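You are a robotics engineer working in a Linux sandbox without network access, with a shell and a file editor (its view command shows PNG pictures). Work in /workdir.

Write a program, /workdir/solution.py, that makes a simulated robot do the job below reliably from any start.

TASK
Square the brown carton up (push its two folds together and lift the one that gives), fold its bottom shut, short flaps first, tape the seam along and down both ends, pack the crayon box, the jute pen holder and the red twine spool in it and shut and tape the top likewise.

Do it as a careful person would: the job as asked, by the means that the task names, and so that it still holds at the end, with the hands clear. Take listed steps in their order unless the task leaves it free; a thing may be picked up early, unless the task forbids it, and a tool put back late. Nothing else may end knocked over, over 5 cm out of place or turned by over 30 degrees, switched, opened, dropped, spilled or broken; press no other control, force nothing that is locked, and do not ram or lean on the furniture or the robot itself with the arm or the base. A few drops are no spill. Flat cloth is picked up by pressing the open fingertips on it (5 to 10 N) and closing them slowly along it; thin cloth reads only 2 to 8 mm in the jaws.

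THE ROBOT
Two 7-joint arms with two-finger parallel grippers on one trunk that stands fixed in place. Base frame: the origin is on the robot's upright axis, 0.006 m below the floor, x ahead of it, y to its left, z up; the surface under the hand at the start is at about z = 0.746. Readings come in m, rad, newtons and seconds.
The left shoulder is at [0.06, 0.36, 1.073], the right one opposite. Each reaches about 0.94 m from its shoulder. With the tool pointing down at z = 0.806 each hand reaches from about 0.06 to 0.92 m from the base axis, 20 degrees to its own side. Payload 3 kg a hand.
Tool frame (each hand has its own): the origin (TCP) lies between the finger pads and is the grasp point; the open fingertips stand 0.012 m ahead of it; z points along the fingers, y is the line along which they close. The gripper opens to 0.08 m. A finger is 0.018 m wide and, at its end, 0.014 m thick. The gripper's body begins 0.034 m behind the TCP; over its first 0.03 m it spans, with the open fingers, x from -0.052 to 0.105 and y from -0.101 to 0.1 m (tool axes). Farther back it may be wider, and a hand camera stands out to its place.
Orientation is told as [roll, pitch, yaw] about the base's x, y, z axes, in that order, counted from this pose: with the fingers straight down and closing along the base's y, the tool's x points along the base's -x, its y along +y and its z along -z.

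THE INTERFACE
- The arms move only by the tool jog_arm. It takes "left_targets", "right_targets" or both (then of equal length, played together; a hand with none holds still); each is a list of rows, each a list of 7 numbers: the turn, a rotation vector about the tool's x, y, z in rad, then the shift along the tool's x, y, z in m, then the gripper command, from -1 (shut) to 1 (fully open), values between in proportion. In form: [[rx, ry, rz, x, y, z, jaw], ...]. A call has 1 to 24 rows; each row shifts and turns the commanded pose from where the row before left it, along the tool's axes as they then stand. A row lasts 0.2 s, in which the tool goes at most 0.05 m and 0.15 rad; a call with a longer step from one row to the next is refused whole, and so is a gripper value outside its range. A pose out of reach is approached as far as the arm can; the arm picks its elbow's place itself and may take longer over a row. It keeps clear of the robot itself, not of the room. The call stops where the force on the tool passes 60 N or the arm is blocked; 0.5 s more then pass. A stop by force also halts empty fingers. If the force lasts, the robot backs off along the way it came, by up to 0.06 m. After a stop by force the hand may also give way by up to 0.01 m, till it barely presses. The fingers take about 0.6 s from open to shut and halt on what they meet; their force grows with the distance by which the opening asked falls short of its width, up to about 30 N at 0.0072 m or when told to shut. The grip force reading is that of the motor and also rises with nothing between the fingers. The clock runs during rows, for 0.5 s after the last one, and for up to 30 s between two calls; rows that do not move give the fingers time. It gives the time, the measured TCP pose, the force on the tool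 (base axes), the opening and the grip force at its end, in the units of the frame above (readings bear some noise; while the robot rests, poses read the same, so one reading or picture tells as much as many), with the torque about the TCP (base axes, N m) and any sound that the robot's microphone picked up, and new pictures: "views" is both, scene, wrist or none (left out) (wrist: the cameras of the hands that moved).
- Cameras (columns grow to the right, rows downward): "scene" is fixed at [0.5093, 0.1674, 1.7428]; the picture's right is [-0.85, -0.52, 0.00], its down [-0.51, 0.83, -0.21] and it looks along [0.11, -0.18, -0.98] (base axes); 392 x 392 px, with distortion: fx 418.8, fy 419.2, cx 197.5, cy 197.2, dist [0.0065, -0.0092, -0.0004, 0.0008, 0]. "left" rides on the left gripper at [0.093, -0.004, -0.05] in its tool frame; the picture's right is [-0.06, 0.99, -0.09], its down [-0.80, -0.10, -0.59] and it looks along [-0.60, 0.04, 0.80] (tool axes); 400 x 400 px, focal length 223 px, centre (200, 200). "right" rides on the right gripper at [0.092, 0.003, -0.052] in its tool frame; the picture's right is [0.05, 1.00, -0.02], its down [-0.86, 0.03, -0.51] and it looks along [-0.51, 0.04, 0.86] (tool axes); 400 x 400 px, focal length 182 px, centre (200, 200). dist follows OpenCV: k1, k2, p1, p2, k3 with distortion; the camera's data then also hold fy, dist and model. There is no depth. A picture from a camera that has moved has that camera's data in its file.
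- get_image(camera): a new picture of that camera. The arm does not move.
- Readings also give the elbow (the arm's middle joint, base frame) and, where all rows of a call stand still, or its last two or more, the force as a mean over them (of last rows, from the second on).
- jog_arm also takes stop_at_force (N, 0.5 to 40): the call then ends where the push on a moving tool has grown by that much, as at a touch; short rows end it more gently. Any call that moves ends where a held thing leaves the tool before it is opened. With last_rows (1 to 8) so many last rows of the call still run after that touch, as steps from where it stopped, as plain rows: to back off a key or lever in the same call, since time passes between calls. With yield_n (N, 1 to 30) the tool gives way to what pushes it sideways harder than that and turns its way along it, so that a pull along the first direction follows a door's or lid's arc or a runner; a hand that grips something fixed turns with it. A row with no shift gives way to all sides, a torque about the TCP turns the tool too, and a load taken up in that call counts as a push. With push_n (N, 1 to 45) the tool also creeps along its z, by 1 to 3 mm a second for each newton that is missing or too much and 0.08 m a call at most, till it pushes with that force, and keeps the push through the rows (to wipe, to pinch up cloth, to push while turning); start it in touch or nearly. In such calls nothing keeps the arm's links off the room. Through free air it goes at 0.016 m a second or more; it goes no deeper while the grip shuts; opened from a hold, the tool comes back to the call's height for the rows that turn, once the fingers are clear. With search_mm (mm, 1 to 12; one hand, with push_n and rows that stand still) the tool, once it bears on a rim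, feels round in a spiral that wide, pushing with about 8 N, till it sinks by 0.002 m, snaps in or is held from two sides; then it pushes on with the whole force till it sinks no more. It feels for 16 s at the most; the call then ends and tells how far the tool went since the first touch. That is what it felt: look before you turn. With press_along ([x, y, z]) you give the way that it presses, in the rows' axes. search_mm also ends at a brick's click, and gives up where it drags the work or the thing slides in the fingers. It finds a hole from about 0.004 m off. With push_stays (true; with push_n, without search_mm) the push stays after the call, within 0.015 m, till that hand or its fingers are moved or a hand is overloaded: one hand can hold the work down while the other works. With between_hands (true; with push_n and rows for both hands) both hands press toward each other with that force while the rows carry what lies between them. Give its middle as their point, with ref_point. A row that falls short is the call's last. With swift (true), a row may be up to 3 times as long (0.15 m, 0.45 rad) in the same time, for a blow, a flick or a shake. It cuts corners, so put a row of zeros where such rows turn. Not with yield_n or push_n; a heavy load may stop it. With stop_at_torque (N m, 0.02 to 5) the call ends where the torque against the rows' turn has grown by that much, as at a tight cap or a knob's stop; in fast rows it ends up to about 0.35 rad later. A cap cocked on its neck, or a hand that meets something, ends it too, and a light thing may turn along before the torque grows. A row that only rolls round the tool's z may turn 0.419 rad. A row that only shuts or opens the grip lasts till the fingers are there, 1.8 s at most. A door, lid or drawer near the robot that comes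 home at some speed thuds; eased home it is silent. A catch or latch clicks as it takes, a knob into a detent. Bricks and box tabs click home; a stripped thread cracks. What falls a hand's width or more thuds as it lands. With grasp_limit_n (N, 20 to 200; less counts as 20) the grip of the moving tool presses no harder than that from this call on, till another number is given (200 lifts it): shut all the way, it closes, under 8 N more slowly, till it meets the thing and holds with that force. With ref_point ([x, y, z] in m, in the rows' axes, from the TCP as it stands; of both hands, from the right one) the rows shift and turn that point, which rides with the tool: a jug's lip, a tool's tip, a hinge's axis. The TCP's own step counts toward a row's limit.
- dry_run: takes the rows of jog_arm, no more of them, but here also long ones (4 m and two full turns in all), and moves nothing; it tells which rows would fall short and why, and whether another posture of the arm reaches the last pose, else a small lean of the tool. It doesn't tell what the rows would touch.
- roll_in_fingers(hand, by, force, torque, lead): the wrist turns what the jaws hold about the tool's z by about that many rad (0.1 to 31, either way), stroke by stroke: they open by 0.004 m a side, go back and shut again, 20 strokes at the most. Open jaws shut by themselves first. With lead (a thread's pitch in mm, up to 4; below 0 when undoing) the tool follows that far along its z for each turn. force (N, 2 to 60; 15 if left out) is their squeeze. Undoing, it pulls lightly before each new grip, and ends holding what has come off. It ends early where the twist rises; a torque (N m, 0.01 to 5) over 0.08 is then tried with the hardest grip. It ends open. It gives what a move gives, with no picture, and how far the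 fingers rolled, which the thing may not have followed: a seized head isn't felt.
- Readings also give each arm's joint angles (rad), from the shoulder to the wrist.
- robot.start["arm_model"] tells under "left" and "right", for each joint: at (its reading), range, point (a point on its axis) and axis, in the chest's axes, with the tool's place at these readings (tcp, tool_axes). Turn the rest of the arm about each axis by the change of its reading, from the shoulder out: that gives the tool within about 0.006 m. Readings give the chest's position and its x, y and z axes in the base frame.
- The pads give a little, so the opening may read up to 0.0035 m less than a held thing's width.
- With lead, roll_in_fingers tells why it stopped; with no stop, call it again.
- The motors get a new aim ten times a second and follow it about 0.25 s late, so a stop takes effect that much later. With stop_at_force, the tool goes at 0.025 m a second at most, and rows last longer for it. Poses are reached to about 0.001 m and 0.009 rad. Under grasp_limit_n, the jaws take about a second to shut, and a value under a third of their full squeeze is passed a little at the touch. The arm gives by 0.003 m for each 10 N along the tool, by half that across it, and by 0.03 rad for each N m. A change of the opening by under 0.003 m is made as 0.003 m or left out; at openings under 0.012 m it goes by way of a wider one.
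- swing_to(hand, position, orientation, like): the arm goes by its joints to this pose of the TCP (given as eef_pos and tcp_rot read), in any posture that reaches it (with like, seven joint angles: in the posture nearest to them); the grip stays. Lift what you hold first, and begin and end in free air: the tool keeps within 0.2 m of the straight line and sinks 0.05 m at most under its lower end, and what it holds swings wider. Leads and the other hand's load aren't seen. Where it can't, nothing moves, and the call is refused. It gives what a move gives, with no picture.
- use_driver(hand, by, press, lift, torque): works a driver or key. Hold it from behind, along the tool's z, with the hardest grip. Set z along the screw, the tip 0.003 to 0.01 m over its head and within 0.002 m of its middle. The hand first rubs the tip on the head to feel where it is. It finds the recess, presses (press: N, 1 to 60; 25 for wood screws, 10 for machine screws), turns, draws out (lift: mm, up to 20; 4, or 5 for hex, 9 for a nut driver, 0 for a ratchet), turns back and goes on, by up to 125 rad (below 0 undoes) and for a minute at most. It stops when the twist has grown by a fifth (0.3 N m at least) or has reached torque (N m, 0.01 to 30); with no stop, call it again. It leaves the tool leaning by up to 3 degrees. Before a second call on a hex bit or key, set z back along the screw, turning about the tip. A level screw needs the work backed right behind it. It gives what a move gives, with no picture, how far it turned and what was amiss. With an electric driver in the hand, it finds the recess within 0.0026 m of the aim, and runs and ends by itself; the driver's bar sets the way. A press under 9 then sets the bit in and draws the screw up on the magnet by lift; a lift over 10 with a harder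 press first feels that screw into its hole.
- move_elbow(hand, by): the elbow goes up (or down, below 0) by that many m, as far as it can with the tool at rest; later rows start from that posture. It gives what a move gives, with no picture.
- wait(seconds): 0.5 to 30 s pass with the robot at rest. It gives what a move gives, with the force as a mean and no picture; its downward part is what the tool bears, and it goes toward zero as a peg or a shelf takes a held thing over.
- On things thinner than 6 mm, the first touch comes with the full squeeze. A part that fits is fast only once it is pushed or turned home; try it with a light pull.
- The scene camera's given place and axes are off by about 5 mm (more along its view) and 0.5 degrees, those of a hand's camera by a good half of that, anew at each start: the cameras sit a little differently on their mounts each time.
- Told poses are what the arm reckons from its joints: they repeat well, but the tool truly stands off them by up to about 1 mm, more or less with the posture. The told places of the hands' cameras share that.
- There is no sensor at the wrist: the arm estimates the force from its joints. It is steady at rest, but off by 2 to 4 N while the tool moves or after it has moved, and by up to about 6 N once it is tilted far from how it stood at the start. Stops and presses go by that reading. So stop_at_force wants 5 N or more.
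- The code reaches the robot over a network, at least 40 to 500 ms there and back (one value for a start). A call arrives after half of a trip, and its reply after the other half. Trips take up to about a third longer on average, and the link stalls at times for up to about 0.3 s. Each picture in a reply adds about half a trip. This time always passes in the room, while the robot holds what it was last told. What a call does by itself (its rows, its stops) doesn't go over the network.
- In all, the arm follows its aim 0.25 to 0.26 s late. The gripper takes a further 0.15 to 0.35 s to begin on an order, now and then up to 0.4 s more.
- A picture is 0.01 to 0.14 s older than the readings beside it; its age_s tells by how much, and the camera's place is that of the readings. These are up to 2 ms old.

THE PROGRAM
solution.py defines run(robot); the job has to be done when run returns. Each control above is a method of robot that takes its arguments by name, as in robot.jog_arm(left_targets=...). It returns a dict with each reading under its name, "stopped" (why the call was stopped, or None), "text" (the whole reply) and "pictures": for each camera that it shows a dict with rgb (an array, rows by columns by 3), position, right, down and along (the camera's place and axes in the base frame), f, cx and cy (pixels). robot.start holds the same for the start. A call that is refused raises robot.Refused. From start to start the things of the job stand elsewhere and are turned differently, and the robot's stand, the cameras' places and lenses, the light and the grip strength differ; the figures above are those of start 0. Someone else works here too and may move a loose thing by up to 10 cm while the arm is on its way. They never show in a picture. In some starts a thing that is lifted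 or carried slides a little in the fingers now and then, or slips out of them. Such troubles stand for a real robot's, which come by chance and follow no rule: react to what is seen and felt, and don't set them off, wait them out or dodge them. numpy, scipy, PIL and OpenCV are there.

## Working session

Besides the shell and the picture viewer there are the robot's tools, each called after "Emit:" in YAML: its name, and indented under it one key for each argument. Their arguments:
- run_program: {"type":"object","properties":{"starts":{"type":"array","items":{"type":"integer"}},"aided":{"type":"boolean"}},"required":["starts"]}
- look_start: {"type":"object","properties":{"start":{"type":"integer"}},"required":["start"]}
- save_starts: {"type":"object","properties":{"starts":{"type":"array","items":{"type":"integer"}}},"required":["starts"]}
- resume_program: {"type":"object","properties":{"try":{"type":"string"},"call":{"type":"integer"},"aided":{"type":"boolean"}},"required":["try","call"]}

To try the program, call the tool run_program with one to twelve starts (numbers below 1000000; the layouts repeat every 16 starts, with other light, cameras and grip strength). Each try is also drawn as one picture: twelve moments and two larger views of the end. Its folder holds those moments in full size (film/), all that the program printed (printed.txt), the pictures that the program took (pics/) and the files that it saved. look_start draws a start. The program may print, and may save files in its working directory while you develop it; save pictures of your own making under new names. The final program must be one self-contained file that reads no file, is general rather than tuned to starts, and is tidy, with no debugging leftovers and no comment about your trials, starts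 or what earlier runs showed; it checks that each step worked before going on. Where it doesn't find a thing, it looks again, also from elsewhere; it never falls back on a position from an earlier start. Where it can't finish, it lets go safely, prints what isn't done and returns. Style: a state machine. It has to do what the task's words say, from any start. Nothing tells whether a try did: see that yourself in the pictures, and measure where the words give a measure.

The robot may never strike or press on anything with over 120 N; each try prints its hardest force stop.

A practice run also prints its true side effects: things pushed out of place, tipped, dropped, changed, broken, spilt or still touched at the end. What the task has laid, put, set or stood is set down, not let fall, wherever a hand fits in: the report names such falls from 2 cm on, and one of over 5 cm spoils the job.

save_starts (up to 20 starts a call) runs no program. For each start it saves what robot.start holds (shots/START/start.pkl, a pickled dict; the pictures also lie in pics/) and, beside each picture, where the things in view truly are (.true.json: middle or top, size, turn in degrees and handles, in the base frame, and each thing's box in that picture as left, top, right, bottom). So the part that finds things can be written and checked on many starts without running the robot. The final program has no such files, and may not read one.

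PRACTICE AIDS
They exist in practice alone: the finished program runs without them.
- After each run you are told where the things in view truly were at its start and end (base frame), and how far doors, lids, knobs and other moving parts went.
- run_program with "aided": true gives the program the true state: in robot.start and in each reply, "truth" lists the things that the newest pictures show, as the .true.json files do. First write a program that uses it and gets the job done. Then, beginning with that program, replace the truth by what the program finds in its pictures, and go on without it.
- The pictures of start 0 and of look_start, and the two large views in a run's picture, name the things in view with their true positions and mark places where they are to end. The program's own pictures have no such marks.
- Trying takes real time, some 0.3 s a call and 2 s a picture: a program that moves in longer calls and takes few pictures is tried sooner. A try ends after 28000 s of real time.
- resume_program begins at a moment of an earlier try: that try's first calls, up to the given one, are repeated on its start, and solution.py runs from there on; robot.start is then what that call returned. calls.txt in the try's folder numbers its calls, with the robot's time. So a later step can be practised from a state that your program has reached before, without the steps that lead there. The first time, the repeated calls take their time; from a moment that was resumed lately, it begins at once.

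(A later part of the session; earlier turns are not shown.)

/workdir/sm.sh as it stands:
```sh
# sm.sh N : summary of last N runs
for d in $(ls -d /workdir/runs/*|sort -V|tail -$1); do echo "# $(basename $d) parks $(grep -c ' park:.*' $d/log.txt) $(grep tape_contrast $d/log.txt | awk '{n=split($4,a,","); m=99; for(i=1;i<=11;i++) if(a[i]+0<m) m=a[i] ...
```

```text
truly, at the end (base frame, m): brown carton middle [0.531, 0.064, 0.79], turned -10.0 degrees; brown carton left top flap middle [0.449, 0.002, 0.839], turned to 91.0 degrees (shut 90.0, open 0.0); brown carton front top flap middle [0.525, 0.027, 0.843], turned to 90.4 degrees (shut 90.0, open 0.0); brown carton back top flap middle [0.517, -0.051, 0.843], turned to 90.3 degrees (shut 90.0, open 0.0); brown carton left wall middle [0.411, 0.007, 0.79], turned to 87.4 degrees (shut 90.0, open 0.0); brown carton back wall middle [0.511, -0.088, 0.79], turned to 92.6 degrees (shut 90.0, open 0.0); brown carton right top flap middle [0.593, -0.026, 0.839], turned to 90.5 degrees (shut 90.0, open 0.0); red tape gun middle [0.512, -0.264, 0.764], turned 20.0 degrees
truly, parts that move: brown carton back top flap turns from 90 (shut) to 0 (open) degrees: 0 at the start, -97.4 to 90.4 on the way, 90.3 at the end; brown carton back wall turns from 90 (shut) to 0 (open) degrees: 178 at the start, 76.8 to 178 on the way, 92.6 at the end; brown carton front top flap turns from 90 (shut) to 0 (open) degrees: 0 at the start, -96.8 to 90.4 on the way, 90.4 at the end; brown carton left top flap turns from 90 (shut) to 0 (open) degrees: 0 at the start, 0 to 172 on the way, 91 at the end; brown carton left wall turns from 90 (shut) to 0 (open) degrees: 2 at the start, 2 to 103.2 on the way, 87.4 at the end; brown carton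 back bottom flap turns from 90 (shut) to 0 (open) degrees: 0 at the start, -0.9 to 90.4 on the way, 90 at the end; brown carton left bottom flap turns from 90 (shut) to 0 (open) degrees: 0 at the start, 0 to 165.7 on the way, 89.7 at the end; brown carton front bottom flap turns from 90 (shut) to 0 (open) degrees: 0 at the start, -0.4 to 90.3 on the way, 90 at the end

start 42: the program ran to its end; ended at 726 s after 385 calls; force stops 0; side effects: none; picture: runs/082_start42/film.png
truly, at the start (base frame, m): brown carton middle [0.576, 0.106, 0.739], turned -81.0 degrees; crayon box middle [0.722, 0.371, 0.75], turned -163.0 degrees; brown carton inside top [0.529, 0.098, 0.816], turned -81.0 degrees; jute pen holder middle [0.534, 0.365, 0.775], turned -175.0 degrees; red twine spool middle [0.553, 0.463, 0.759], turned 148.0 degrees; brown carton back bottom flap middle [0.51, -0.057, 0.748], turned to 0.0 degrees (shut 90.0, open 0.0); brown carton back wall middle [0.6, -0.042, 0.748], turned to 178.0 degrees (shut 90.0, open 0.0); brown carton front bottom flap middle [0.486, 0.091, 0.739], turned to 0.0 degrees (shut 90.0, open 0.0); brown carton left bottom flap middle [0.484, 0.126, 0.746], turned to 0.0 degrees (shut 90.0, open 0.0); brown carton back top flap middle [0.69, -0.028, 0.748], turned to 0.0 degrees (shut 90.0, open 0.0); brown carton left wall middle [0.57, 0.14, 0.746], turned to 2.0 degrees (shut 90.0, open 0.0); brown carton front top flap middle [0.666, 0.12, 0.739], turned to 0.0 degrees (shut 90.0, open 0.0); brown carton left top flap middle [0.656, 0.154, 0.746], turned to 0.0 degrees (shut 90.0, open 0.0); red tape gun middle [0.682, -0.225, 0.766], turned -29.0 degrees
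truly, at the end (base frame, m): brown carton middle [0.567, 0.087, 0.792], turned -14.0 degrees; brown carton left top flap middle [0.479, 0.03, 0.841], turned to 90.4 degrees (shut 90.0, open 0.0); brown carton front top flap middle [0.558, 0.05, 0.845], turned to 90.4 degrees (shut 90.0, open 0.0); brown carton back top flap middle [0.544, -0.026, 0.845], turned to 90.3 degrees (shut 90.0, open 0.0); brown carton left wall middle [0.442, 0.038, 0.792], turned to 88.1 degrees (shut 90.0, open 0.0); brown carton back wall middle [0.535, -0.063, 0.792], turned to 91.9 degrees (shut 90.0, open 0.0); brown carton right top flap middle [0.622, -0.007, 0.841], turned to 90.7 degrees (shut 90.0, open 0.0)
truly, parts that move: brown carton back bottom flap turns from 90 (shut) to 0 (open) degrees: 0 at the start, 0 to 90.4 on the way, 90 at the end; brown carton back wall turns from 90 (shut) to 0 (open) degrees: 178 at the start, 86 to 178 on the way, 91.9 at the end; brown carton front bottom flap turns from 90 (shut) to 0 (open) degrees: 0 at the start, 0 to 90.4 on the way, 90 at the end; brown carton left bottom flap turns from 90 (shut) to 0 (open) degrees: 0 at the start, 0 to 163.9 on the way, 89.7 at the end; brown carton back top flap turns from 90 (shut) to 0 (open) degrees: 0 at the start, -97.8 to 90.3 on the way, 90.3 at the end; brown carton left wall turns from 90 (shut) to 0 (open) degrees: 2 at the start, 2 to 94 on the way, 88.1 at the end; brown carton front top flap turns from 90 (shut) to 0 (open) degrees: 0 at the start, -96.4 to 90.4 on the way, 90.4 at the end; brown carton left top flap turns from 90 (shut) to 0 (open) degrees: 0 at the start, 0 to 169.6 on the way, 90.4 at the end

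start 43: the program ran to its end; ended at 744 s after 366 calls; force stops 0; side effects: none; picture: runs/082_start43/film.png
truly, at the start (base frame, m): brown carton middle [0.604, 0.11, 0.74], turned -91.0 degrees; crayon box middle [0.735, 0.303, 0.75], turned -153.0 degrees; brown carton inside top [0.557, 0.11, 0.817], turned -91.0 degrees; jute pen holder middle [0.598, 0.411, 0.771], turned 32.0 degrees; red twine spool middle [0.477, 0.39, 0.76], turned 40.0 degrees; brown carton back bottom flap middle [0.511, -0.039, 0.75], turned to 0.0 degrees (shut 90.0, open 0.0); brown carton right bottom flap middle [0.515, -0.075, 0.743], turned to -0.0 degrees (shut 90.0, open 0.0); brown carton back wall middle [0.603, -0.04, 0.75], turned to 178.0 degrees (shut 90.0, open 0.0); brown carton front bottom flap middle [0.513, 0.11, 0.74], turned to 0.0 degrees (shut 90.0, open 0.0); brown carton right wall middle [0.602, -0.076, 0.743], turned to 2.0 degrees (shut 90.0, open 0.0); brown carton left bottom flap middle [0.517, 0.146, 0.747], turned to 0.0 degrees (shut 90.0, open 0.0); brown carton left wall middle [0.604, 0.145, 0.747], turned to 2.0 degrees (shut 90.0, open 0.0); brown carton back top flap middle [0.694, -0.041, 0.75], turned to 0.0 degrees (shut 90.0, open 0.0); brown carton right top flap middle [0.69, -0.076, 0.743], turned to -0.0 degrees (shut 90.0, open 0.0)
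truly, at the end (base frame, m): brown carton middle [0.567, 0.068, 0.868], turned 179.0 degrees; crayon box middle [0.735, 0.303, 0.75], turned -153.0 degrees; jute pen holder middle [0.56, 0.498, 0.771], turned 35.0 degrees; red twine spool middle [0.477, 0.39, 0.76], turned 40.0 degrees; brown carton back bottom flap middle [0.559, -0.055, 0.944], turned to 53.3 degrees (shut 90.0, open 0.0); brown carton front bottom flap middle [0.566, 0.037, 0.944], turned to 53.3 degrees (shut 90.0, open 0.0); brown carton right bottom flap middle [0.489, -0.01, 0.917], turned to 90.6 degrees (shut 90.0, open 0.0); brown carton back wall middle [0.558, -0.086, 0.868], turned to 92.6 degrees (shut 90.0, open 0.0); brown carton right wall middle [0.451, -0.008, 0.868], turned to 87.4 degrees (shut 90.0, open 0.0); brown carton left bottom flap middle [0.636, -0.008, 0.917], turned to 90.0 degrees (shut 90.0, open 0.0); brown carton right top flap middle [0.451, -0.008, 0.78], turned to -0.0 degrees (shut 90.0, open 0.0); brown carton back top flap middle [0.558, -0.085, 0.776], turned to 1.3 degrees (shut 90.0, open 0.0); brown carton left wall middle [0.674, -0.01, 0.868], turned to 87.4 degrees (shut 90.0, open 0.0); brown carton front top flap middle [0.567, 0.067, 0.776], turned to 1.3 degrees (shut 90.0, open 0.0)
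truly, parts that move: brown carton back bottom flap turns from 90 (shut) to 0 (open) degrees: 0 at the start, 0 to 90.3 on the way, 53.3 at the end; brown carton right bottom flap turns from 90 (shut) to 0 (open) degrees: -0 at the start, -0 to 171.1 on the way, 90.6 at the end; brown carton back wall turns from 90 (shut) to 0 (open) degrees: 178 at the start, 86.2 to 178 on the way, 92.6 at the end; brown carton front bottom flap turns from 90 (shut) to 0 (open) degrees: 0 at the start, 0 to 90.3 on the way, 53.3 at the end; brown carton right wall turns from 90 (shut) to 0 (open) degrees: 2 at the start, 2 to 93.8 on the way, 87.4 at the end; brown carton left bottom flap turns from 90 (shut) to 0 (open) degrees: 0 at the start, 0 to 169.1 on the way, 90 at the end; brown carton left wall turns from 90 (shut) to 0 (open) degrees: 2 at the start, 2 to 93.8 on the way, 87.4 at the end; brown carton back top flap turns from 90 (shut) to 0 (open) degrees: 0 at the start, -0.2 to 1.8 on the way, 1.3 at the end

start 45: the program ran to its end; ended at 789 s after 398 calls; force stops 0; side effects: none; picture: runs/082_start45/film.png
truly, at the start (base frame, m): brown carton middle [0.646, -0.039, 0.746], turned -77.0 degrees; crayon box middle [0.804, 0.195, 0.756], turned -46.0 degrees; brown carton inside top [0.6, -0.049, 0.822], turned -77.0 degrees; jute pen holder middle [0.722, 0.262, 0.776], turned 104.0 degrees; red twine spool middle [0.628, 0.211, 0.765], turned 102.0 degrees; brown carton back wall middle [0.679, -0.185, 0.755], turned to 178.0 degrees (shut 90.0, open 0.0); brown carton right wall middle [0.687, -0.219, 0.748], turned to 2.0 degrees (shut 90.0, open 0.0); brown carton back bottom flap middle [0.59, -0.205, 0.755], turned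 to 0.0 degrees (shut 90.0, open 0.0); brown carton back top flap middle [0.768, -0.165, 0.755], turned to 0.0 degrees (shut 90.0, open 0.0); brown carton right bottom flap middle [0.602, -0.239, 0.748], turned to -0.0 degrees (shut 90.0, open 0.0); brown carton left wall middle [0.638, -0.005, 0.752], turned to 2.0 degrees (shut 90.0, open 0.0); brown carton front bottom flap middle [0.557, -0.059, 0.746], turned to 0.0 degrees (shut 90.0, open 0.0); brown carton front top flap middle [0.735, -0.019, 0.746], turned to 0.0 degrees (shut 90.0, open 0.0); brown carton left bottom flap middle [0.553, -0.024, 0.752], turned to 0.0 degrees (shut 90.0, open 0.0); brown carton left top flap middle [0.724, 0.015, 0.752], turned to 0.0 degrees (shut 90.0, open 0.0); red tape gun middle [0.675, -0.433, 0.773], turned -5.0 degrees
truly, at the end (base frame, m): brown carton middle [0.614, 0.062, 0.799], turned -12.0 degrees; brown carton left top flap middle [0.529, 0.004, 0.848], turned to 90.4 degrees (shut 90.0, open 0.0); brown carton front top flap middle [0.606, 0.025, 0.852], turned to 90.3 degrees (shut 90.0, open 0.0); brown carton back top flap middle [0.595, -0.052, 0.852], turned to 90.3 degrees (shut 90.0, open 0.0); brown carton left wall middle [0.491, 0.011, 0.799], turned to 87.5 degrees (shut 90.0, open 0.0); brown carton back wall middle [0.587, -0.089, 0.799], turned to 92.5 degrees (shut 90.0, open 0.0); brown carton right top flap middle [0.672, -0.031, 0.848], turned to 90.1 degrees (shut 90.0, open 0.0)
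truly, parts that move: brown carton back wall turns from 90 (shut) to 0 (open) degrees: 178 at the start, 84.9 to 178 on the way, 92.5 at the end; brown carton right wall turns from 90 (shut) to 0 (open) degrees: 2 at the start, 2 to 95.1 on the way, 87.5 at the end; brown carton back bottom flap turns from 90 (shut) to 0 (open) degrees: 0 at the start, -2.7 to 90.3 on the way, 90 at the end; brown carton back top flap turns from 90 (shut) to 0 (open) degrees: 0 at the start, -96.9 to 90.3 on the way, 90.3 at the end; brown carton right bottom flap turns from 90 (shut) to 0 (open) degrees: -0 at the start, -0 to 172 on the way, 89.7 at the end; brown carton left wall turns from 90 (shut) to 0 (open) degrees: 2 at the start, 2 to 95.1 on the way, 87.5 at the end; brown carton front bottom flap turns from 90 (shut) to 0 (open) degrees: 0 at the start, -2.6 to 90.3 on the way, 90 at the end; brown carton front top flap turns from 90 (shut) to 0 (open) degrees: 0 at the start, -96 to 90.3 on the way, 90.3 at the end

start 46: the program ran to its end; ended at 1348 s after 623 calls; force stops 0; side effects: none; picture: runs/082_start46/film.png
truly, at the start (base frame, m): brown carton middle [0.571, 0.155, 0.741], turned -36.0 degrees; crayon box middle [0.637, 0.43, 0.751], turned 94.0 degrees; brown carton inside top [0.543, 0.117, 0.818], turned -36.0 degrees; jute pen holder middle [0.413, 0.312, 0.776], turned -19.0 degrees; red twine spool middle [0.508, 0.423, 0.761], turned -61.0 degrees; brown carton back bottom flap middle [0.638, -0.008, 0.75], turned to 0.0 degrees (shut 90.0, open 0.0); brown carton front bottom flap middle [0.517, 0.081, 0.741], turned to 0.0 degrees (shut 90.0, open 0.0); brown carton left bottom flap middle [0.491, 0.105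, 0.747], turned to 0.0 degrees (shut 90.0, open 0.0); brown carton back wall middle [0.692, 0.066, 0.75], turned to 178.0 degrees (shut 90.0, open 0.0); brown carton left wall middle [0.542, 0.175, 0.747], turned to 2.0 degrees (shut 90.0, open 0.0); red tape gun middle [0.578, -0.313, 0.768], turned 56.0 degrees; brown carton back top flap middle [0.746, 0.14, 0.75], turned to 0.0 degrees (shut 90.0, open 0.0); brown carton front top flap middle [0.625, 0.228, 0.741], turned to 0.0 degrees (shut 90.0, open 0.0); brown carton left top flap middle [0.594, 0.246, 0.747], turned to 0.0 degrees (shut 90.0, open 0.0); carton leaflet middle [0.926, -0.028, 0.872], turned -106.0 degrees
truly, at the end (base frame, m): brown carton middle [0.527, 0.103, 0.794], turned -2.0 degrees; brown carton left top flap middle [0.454, 0.03, 0.842], turned to 91.3 degrees (shut 90.0, open 0.0); brown carton front top flap middle [0.526, 0.065, 0.847], turned to 90.4 degrees (shut 90.0, open 0.0); brown carton back top flap middle [0.53, -0.012, 0.847], turned to 90.3 degrees (shut 90.0, open 0.0); brown carton back wall middle [0.528, -0.05, 0.794], turned to 92.6 degrees (shut 90.0, open 0.0); brown carton left wall middle [0.416, 0.03, 0.794], turned to 87.4 degrees (shut 90.0, open 0.0); brown carton right top flap middle [0.601, 0.022, 0.842], turned to 91.5 degrees (shut 90.0, open 0.0); red tape gun middle [0.575, -0.31, 0.768], turned 53.0 degrees; brown carton right wall middle [0.639, 0.023, 0.794], turned to 87.4 degrees (shut 90.0, open 0.0)
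truly, parts that move: brown carton back bottom flap turns from 90 (shut) to 0 (open) degrees: 0 at the start, -0.3 to 90.4 on the way, 90 at the end; brown carton front bottom flap turns from 90 (shut) to 0 (open) degrees: 0 at the start, -0.4 to 90.3 on the way, 90 at the end; brown carton left bottom flap turns from 90 (shut) to 0 (open) degrees: 0 at the start, 0 to 167.4 on the way, 89.7 at the end; brown carton back wall turns from 90 (shut) to 0 (open) degrees: 178 at the start, 85.8 to 178 on the way, 92.6 at the end; brown carton left wall turns from 90 (shut) to 0 (open) degrees: 2 at the start, 2 to 94.2 on the way, 87.4 at the end; brown carton back top flap turns from 90 (shut) to 0 (open) degrees: 0 at the start, -97.4 to 90.4 on the way, 90.3 at the end; brown carton front top flap turns from 90 (shut) to 0 (open) degrees: 0 at the start, -96.3 to 90.4 on the way, 90.4 at the end; brown carton left top flap turns from 90 (shut) to 0 (open) degrees: 0 at the start, 0 to 172 on the way, 91.3 at the end

start 47: the program ran to its end; ended at 798 s after 398 calls; force stops 0; side effects: none; picture: runs/082_start47/film.png
truly, at the start (base frame, m): crayon box middle [0.828, 0.285, 0.743], turned 17.0 degrees; brown carton inside top [0.588, 0.058, 0.811], turned -106.0 degrees; jute pen holder middle [0.645, 0.431, 0.768], turned -83.0 degrees; red twine spool middle [0.587, 0.243, 0.754], turned 166.0 degrees; brown carton back bottom flap middle [0.505, -0.074, 0.743], turned to 0.0 degrees (shut 90.0, open 0.0); brown carton back wall middle [0.593, -0.099, 0.743], turned to 178.0 degrees (shut 90.0, open 0.0); brown carton right bottom flap middle [0.499, -0.109, 0.737], turned to -0.0 degrees (shut 90.0, open 0.0); brown carton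 right wall middle [0.583, -0.133, 0.737], turned to 2.0 degrees (shut 90.0, open 0.0); brown carton front bottom flap middle [0.545, 0.07, 0.734], turned to 0.0 degrees (shut 90.0, open 0.0); brown carton left bottom flap middle [0.559, 0.103, 0.741], turned to 0.0 degrees (shut 90.0, open 0.0); brown carton left wall middle [0.643, 0.079, 0.741], turned to 2.0 degrees (shut 90.0, open 0.0); brown carton back top flap middle [0.68, -0.124, 0.743], turned to 0.0 degrees (shut 90.0, open 0.0); brown carton right top flap middle [0.667, -0.156, 0.737], turned to -0.0 degrees (shut 90.0, open 0.0); brown carton front top flap middle [0.721, 0.021, 0.734], turned to 0.0 degrees (shut 90.0, open 0.0); brown carton left top flap middle [0.727, 0.056, 0.741], turned to 0.0 degrees (shut 90.0, open 0.0); red tape gun middle [0.704, -0.288, 0.761], turned 13.0 degrees
truly, at the end (base frame, m): brown carton middle [0.607, 0.061, 0.787], turned -10.0 degrees; brown carton left top flap middle [0.524, -0.001, 0.836], turned to 90.2 degrees (shut 90.0, open 0.0); brown carton front top flap middle [0.6, 0.023, 0.84], turned to 90.3 degrees (shut 90.0, open 0.0); brown carton back top flap middle [0.593, -0.054, 0.84], turned to 90.3 degrees (shut 90.0, open 0.0); brown carton back wall middle [0.587, -0.091, 0.787], turned to 92.5 degrees (shut 90.0, open 0.0); brown carton left wall middle [0.486, 0.004, 0.787], turned to 87.5 degrees (shut 90.0, open 0.0); red tape gun middle [0.711, -0.289, 0.761], turned 13.0 degrees
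truly, parts that move: brown carton back bottom flap turns from 90 (shut) to 0 (open) degrees: 0 at the start, -0.1 to 90.3 on the way, 90.1 at the end; brown carton back wall turns from 90 (shut) to 0 (open) degrees: 178 at the start, 85.3 to 178 on the way, 92.5 at the end; brown carton right bottom flap turns from 90 (shut) to 0 (open) degrees: -0 at the start, -0 to 172 on the way, 89.8 at the end; brown carton right wall turns from 90 (shut) to 0 (open) degrees: 2 at the start, 2 to 90.3 on the way, 87.5 at the end; brown carton front bottom flap turns from 90 (shut) to 0 (open) degrees: 0 at the start, 0 to 90.3 on the way, 90.2 at the end; brown carton left bottom flap turns from 90 (shut) to 0 (open) degrees: 0 at the start, 0 to 168.8 on the way, 89.9 at the end; brown carton left wall turns from 90 (shut) to 0 (open) degrees: 2 at the start, 2 to 94.7 on the way, 87.5 at the end; brown carton back top flap turns from 90 (shut) to 0 (open) degrees: 0 at the start, -97.2 to 90.3 on the way, 90.3 at the end

start 48: the program ran to its end; ended at 959 s after 504 calls; force stops 0; side effects: none; picture: runs/082_start48/film.png
truly, at the start (base frame, m): brown carton middle [0.586, -0.062, 0.749], turned -90.0 degrees; crayon box middle [0.729, 0.243, 0.759], turned 90.0 degrees; brown carton inside top [0.539, -0.062, 0.825], turned -90.0 degrees; jute pen holder middle [0.517, 0.197, 0.781], turned 66.0 degrees; red twine spool middle [0.627, 0.295, 0.768], turned -64.0 degrees; brown carton back top flap middle [0.679, -0.211, 0.757], turned to 0.0 degrees (shut 90.0, open 0.0); brown carton back wall middle [0.587, -0.212, 0.757], turned to 178.0 degrees (shut 90.0, open 0.0); brown carton front top flap middle [0.678, -0.061, 0.749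], turned to 0.0 degrees (shut 90.0, open 0.0); brown carton left top flap middle [0.673, -0.026, 0.755], turned to 0.0 degrees (shut 90.0, open 0.0); brown carton left wall middle [0.586, -0.027, 0.755], turned to 2.0 degrees (shut 90.0, open 0.0); carton leaflet middle [0.947, -0.091, 0.879], turned -113.0 degrees; brown carton back bottom flap middle [0.496, -0.212, 0.757], turned to 0.2 degrees (shut 90.0, open 0.0); brown carton front bottom flap middle [0.495, -0.062, 0.749], turned to 0.0 degrees (shut 90.0, open 0.0); brown carton left bottom flap middle [0.499, -0.027, 0.755], turned to 0.0 degrees (shut 90.0, open 0.0); red tape gun middle [0.582, -0.392, 0.775], turned -57.0 degrees
truly, at the end (base frame, m): brown carton middle [0.551, 0.089, 0.801], turned -4.0 degrees; brown carton left top flap middle [0.475, 0.02, 0.85], turned to 90.5 degrees (shut 90.0, open 0.0); brown carton front top flap middle [0.548, 0.051, 0.854], turned to 90.4 degrees (shut 90.0, open 0.0); brown carton back top flap middle [0.549, -0.026, 0.854], turned to 90.3 degrees (shut 90.0, open 0.0); brown carton back wall middle [0.546, -0.064, 0.801], turned to 92.5 degrees (shut 90.0, open 0.0); brown carton left wall middle [0.437, 0.021, 0.801], turned to 87.5 degrees (shut 90.0, open 0.0)
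truly, parts that move: brown carton back top flap turns from 90 (shut) to 0 (open) degrees: 0 at the start, -97.4 to 90.4 on the way, 90.3 at the end; brown carton back wall turns from 90 (shut) to 0 (open) degrees: 178 at the start, 85.3 to 178 on the way, 92.5 at the end; brown carton front top flap turns from 90 (shut) to 0 (open) degrees: 0 at the start, -98.6 to 90.4 on the way, 90.4 at the end; brown carton left top flap turns from 90 (shut) to 0 (open) degrees: 0 at the start, 0 to 171.5 on the way, 90.5 at the end; brown carton left wall turns from 90 (shut) to 0 (open) degrees: 2 at the start, 2 to 94.7 on the way, 87.5 at the end; brown carton back bottom flap turns from 90 (shut) to 0 (open) degrees: 0.2 at the start, -0.1 to 90.3 on the way, 90 at the end; brown carton front bottom flap turns from 90 (shut) to 0 (open) degrees: 0 at the start, 0 to 90.4 on the way, 90 at the end; brown carton left bottom flap turns from 90 (shut) to 0 (open) degrees: 0 at the start, 0 to 172 on the way, 89.7 at the end

start 56: the program ran to its end; ended at 635 s after 313 calls; force stops 0; side effects: none; picture: runs/082_start56/film.png
truly, at the start (base frame, m): crayon box middle [0.751, -0.342, 0.742], turned -10.0 degrees; brown carton inside top [0.458, -0.413, 0.81], turned -132.0 degrees; jute pen holder middle [0.569, -0.279, 0.765], turned 153.0 degrees; red twine spool middle [0.693, -0.146, 0.753], turned 11.0 degrees; brown carton back wall middle [0.392, -0.556, 0.742], turned to 178.0 degrees (shut 90.0, open 0.0); brown carton back bottom flap middle [0.324, -0.494, 0.742], turned to 0.0 degrees (shut 90.0, open 0.0); brown carton right wall middle [0.368, -0.582, 0.735], turned to 2.0 degrees (shut 90.0, open 0.0); brown carton back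 top flap middle [0.459, -0.617, 0.742], turned to 0.0 degrees (shut 90.0, open 0.0); brown carton right bottom flap middle [0.303, -0.523, 0.735], turned to -0.0 degrees (shut 90.0, open 0.0); brown carton right top flap middle [0.433, -0.64, 0.735], turned to -0.0 degrees (shut 90.0, open 0.0); brown carton left wall middle [0.516, -0.419, 0.739], turned to 2.0 degrees (shut 90.0, open 0.0); brown carton front bottom flap middle [0.425, -0.383, 0.733], turned to 0.0 degrees (shut 90.0, open 0.0); brown carton front top flap middle [0.56, -0.506, 0.733], turned to 0.0 degrees (shut 90.0, open 0.0); brown carton left bottom flap middle [0.451, -0.36, 0.739], turned to 0.0 degrees (shut 90.0, open 0.0); brown carton left top flap middle [0.581, -0.477, 0.739], turned to 0.0 degrees (shut 90.0, open 0.0); red tape gun middle [0.283, -0.793, 0.76], turned -38.0 degrees
truly, at the end (base frame, m): brown carton middle [0.502, -0.244, 0.786], turned 1.0 degrees; crayon box middle [0.754, -0.325, 0.742], turned 94.0 degrees; brown carton inside top [0.503, -0.32, 0.739], turned 1.0 degrees; jute pen holder middle [0.245, -0.629, 0.765], turned 153.0 degrees; red twine spool middle [0.738, -0.202, 0.753], turned 11.0 degrees; brown carton right top flap middle [0.617, -0.319, 0.873], turned to 1.4 degrees (shut 90.0, open 0.0); brown carton right wall middle [0.618, -0.319, 0.786], turned to 87.5 degrees (shut 90.0, open 0.0); brown carton back top flap middle [0.511, -0.426, 0.865], turned to -48.3 degrees (shut 90.0, open 0.0); brown carton right bottom flap middle [0.58, -0.321, 0.737], turned to 90.0 degrees (shut 90.0, open 0.0); brown carton front top flap middle [0.502, -0.215, 0.865], turned to -48.1 degrees (shut 90.0, open 0.0); brown carton back wall middle [0.511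, -0.397, 0.786], turned to 92.5 degrees (shut 90.0, open 0.0); brown carton back bottom flap middle [0.51, -0.359, 0.733], turned to 90.2 degrees (shut 90.0, open 0.0); brown carton front bottom flap middle [0.503, -0.282, 0.733], turned to 90.3 degrees (shut 90.0, open 0.0); brown carton left top flap middle [0.394, -0.322, 0.873], turned to 0.0 degrees (shut 90.0, open 0.0); carton leaflet middle [0.72, -0.707, 0.864], turned -129.0 degrees; brown carton left bottom flap middle [0.433, -0.32, 0.737], turned to 90.0 degrees (shut 90.0, open 0.0)
truly, parts that move: brown carton back wall turns from 90 (shut) to 0 (open) degrees: 178 at the start, 87.7 to 178 on the way, 92.5 at the end; brown carton back bottom flap turns from 90 (shut) to 0 (open) degrees: 0 at the start, 0 to 90.3 on the way, 90.2 at the end; brown carton right wall turns from 90 (shut) to 0 (open) degrees: 2 at the start, 2 to 92.3 on the way, 87.5 at the end; brown carton back top flap turns from 90 (shut) to 0 (open) degrees: 0 at the start, -96.9 to 1.5 on the way, -48.3 at the end; brown carton right bottom flap turns from 90 (shut) to 0 (open) degrees: -0 at the start, -0 to 172 on the way, 90 at the end; brown carton right top flap turns from 90 (shut) to 0 (open) degrees: -0 at the start, -0.1 to 10.6 on the way, 1.4 at the end; brown carton left wall turns from 90 (shut) to 0 (open) degrees: 2 at the start, 2 to 92.3 on the way, 87.5 at the end; brown carton front bottom flap turns from 90 (shut) to 0 (open) degrees: 0 at the start, 0 to 90.3 on the way, 90.3 at the end

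start 57: the program ran to its end; ended at 840 s after 430 calls; force stops 0; side effects: none; picture: runs/082_start57/film.png
truly, at the start (base frame, m): brown carton middle [0.494, -0.051, 0.743], turned -87.0 degrees; crayon box middle [0.675, 0.24, 0.754], turned -153.0 degrees; brown carton inside top [0.447, -0.053, 0.82], turned -87.0 degrees; jute pen holder middle [0.54, 0.223, 0.777], turned 162.0 degrees; red twine spool middle [0.486, 0.124, 0.763], turned -13.0 degrees; brown carton back top flap middle [0.594, -0.195, 0.752], turned to 0.0 degrees (shut 90.0, open 0.0); brown carton back wall middle [0.503, -0.2, 0.752], turned to 178.0 degrees (shut 90.0, open 0.0); red tape gun middle [0.536, -0.422, 0.77], turned 64.0 degrees; brown carton back bottom flap middle [0.412, -0.206, 0.752], turned to 0.0 degrees (shut 90.0, open 0.0); carton leaflet middle [0.833, -0.125, 0.874], turned -95.0 degrees; brown carton left top flap middle [0.579, -0.01, 0.75], turned to 0.0 degrees (shut 90.0, open 0.0); brown carton front top flap middle [0.585, -0.045, 0.743], turned to 0.0 degrees (shut 90.0, open 0.0); brown carton left wall middle [0.492, -0.016, 0.75], turned to 2.0 degrees (shut 90.0, open 0.0); brown carton front bottom flap middle [0.403, -0.056, 0.743], turned to 0.0 degrees (shut 90.0, open 0.0); brown carton left bottom flap middle [0.405, -0.021, 0.75], turned to 0.0 degrees (shut 90.0, open 0.0)
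truly, at the end (base frame, m): brown carton middle [0.469, 0.109, 0.796], turned -6.0 degrees; brown carton left top flap middle [0.391, 0.042, 0.845], turned to 90.6 degrees (shut 90.0, open 0.0); brown carton front top flap middle [0.465, 0.071, 0.849], turned to 90.4 degrees (shut 90.0, open 0.0); brown carton back top flap middle [0.463, -0.006, 0.849], turned to 90.3 degrees (shut 90.0, open 0.0); brown carton left wall middle [0.353, 0.044, 0.796], turned to 87.5 degrees (shut 90.0, open 0.0); brown carton back wall middle [0.459, -0.044, 0.796], turned to 92.5 degrees (shut 90.0, open 0.0); brown carton right top flap middle [0.537, 0.023, 0.845], turned to 91.3 degrees (shut 90.0, open 0.0)
truly, parts that move: brown carton back top flap turns from 90 (shut) to 0 (open) degrees: 0 at the start, -97.1 to 90.4 on the way, 90.3 at the end; brown carton back wall turns from 90 (shut) to 0 (open) degrees: 178 at the start, 82.6 to 178 on the way, 92.5 at the end; brown carton back bottom flap turns from 90 (shut) to 0 (open) degrees: 0 at the start, -0.4 to 90.3 on the way, 90 at the end; brown carton left top flap turns from 90 (shut) to 0 (open) degrees: 0 at the start, 0 to 169.5 on the way, 90.6 at the end; brown carton front top flap turns from 90 (shut) to 0 (open) degrees: 0 at the start, -97.6 to 90.4 on the way, 90.4 at the end; brown carton left wall turns from 90 (shut) to 0 (open) degrees: 2 at the start, 2 to 97.4 on the way, 87.5 at the end; brown carton front bottom flap turns from 90 (shut) to 0 (open) degrees: 0 at the start, -0.3 to 90.3 on the way, 90 at the end; brown carton left bottom flap turns from 90 (shut) to 0 (open) degrees: 0 at the start, 0 to 171.8 on the way, 89.7 at the end
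```

```bash
cd /workdir; bash sm.sh 12
```

```text
# 082_start36 parks 3 [194: 29 33,32 16,16][408: 28 28,28 13,12] snaps 2
    408 !! Done.
# 082_start37 parks 2 [180: 22 29,29 12,11][395: 23 23,23 7,7] snaps 2
    395 !! Done.
# 082_start38 parks 2 [197: 23 25,24 13,13][412: 22 22,21 9,8] snaps 2
    97 !! fold_short: the short flaps do not stay level
    412 !! Done.
# 082_start39 parks 3 [195: 26 32,32 14,14][411: 25 26,25 10,10] snaps 2
    411 !! Done.
# 082_start42 parks 1 [168: 28 29,28 17,17][385: 27 27,26 13,12] snaps 2
    385 !! Done.
# 082_start43 parks 2 [172: 0 0,0 0,0][236: -1 0,0 0,0][300: -1 0,1 0,0][364: -1 0,0 0,0] snaps 0
    154 !! the tape does not stick
    172 !! check_tape: the strip is not whole
    218 !! the tape does not stick
    236 !! check_tape: the strip is not whole
    282 !! the tape does not stick
    300 !! check_tape: the strip is not whole
    346 !! the tape does not stick
    364 !! check_tape: the strip is not whole
    366 !! Not done: shutting and taping the bottom, packing the crayon box, packing the twine spool, packing the pen holder, shut
# 082_start45 parks 2 [182: 23 24,24 12,13][398: 22 21,20 10,8] snaps 2
    398 !! Done.
# 082_start46 parks 1 [168: 24 25,24 3,3][248: 23 24,24 3,4][329: 25 26,25 2,6][407: 22 25,24 3,5][621: 24 22,21 3,0] snaps 5
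    168 !! check_tape: the strip is not whole
    248 !! check_tape: the strip is not whole
    329 !! check_tape: the strip is not whole
    621 !! check_tape: the strip is not whole
    623 !! Not done: shutting and taping the top
# 082_start47 parks 2 [183: 31 27,27 18,19][398: 30 25,24 12,10] snaps 2
    398 !! Done.
# 082_start48 parks 5 [208: 20 18,18 12,12][504: 20 16,16 7,6] snaps 2
    276 !! pack: stopped in row 4 (left hand): the held thing left the tool
    313 !! pack: stopped in row 7 (left hand): the held thing left the tool
    504 !! Done.
# 082_start56 parks 3 [208: 27 30,32 12,10] snaps 1
    254 !! pack: the right forearm leant on something, up to 8 N
    272 !! pack: the right forearm leant on something, up to 7 N
    290 !! pack: the right forearm leant on something, up to 5 N
    308 !! pack: the right forearm leant on something, up to 7 N
    313 !! Not done: packing the crayon box, packing the twine spool, packing the pen holder, shutting and taping the top
# 082_start57 parks 4 [215: 25 28,28 22,20][430: 24 23,22 10,7] snaps 2
    430 !! Done.
```

```bash
cd /workdir && ls && ls src && wc -l src/*
```

```text
build.py
dry.py
dryall.sh
e1.py
e_data.py
e_flip.py
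e_flip0.py
e_long.py
e_long0.py
e_pack.py
e_short.py
e_spread.py
e_square.py
e_stand.py
e_tape1.py
e_tape2.py
e_tape3.py
ed.py
endv.py
fake.py
fs.py
geo.py
grid.py
h0.pkl
h1.pkl
h2.pkl
kin.py
l0.pkl
l0.png
last.sh
lay.py
lg.sh
lib0.py
lib1.py
log.txt
map.py
mkrooms.py
mont.py
montr.py
ov.py
pics
pv.py
r0.pkl
r0.png
rooms.pkl
runs
s0.pkl
s0.png
s1.pkl
s1.png
s2.pkl
s2.png
shots
sm.sh
snd.py
solution.py
src
src_073
src_079
start0
state.pkl
t.py
t2.py
tl.sh
tr.py
tv.py
v
vt.py
x.py
a_geom.py
b_vision.py
c_shapes.py
d_carton.py
dev.py
e_hands.py
f_room.py
g_job.py
   92 src/a_geom.py
  158 src/b_vision.py
   90 src/c_shapes.py
  119 src/d_carton.py
   84 src/dev.py
  153 src/e_hands.py
  326 src/f_room.py
  718 src/g_job.py
 1740 total
```

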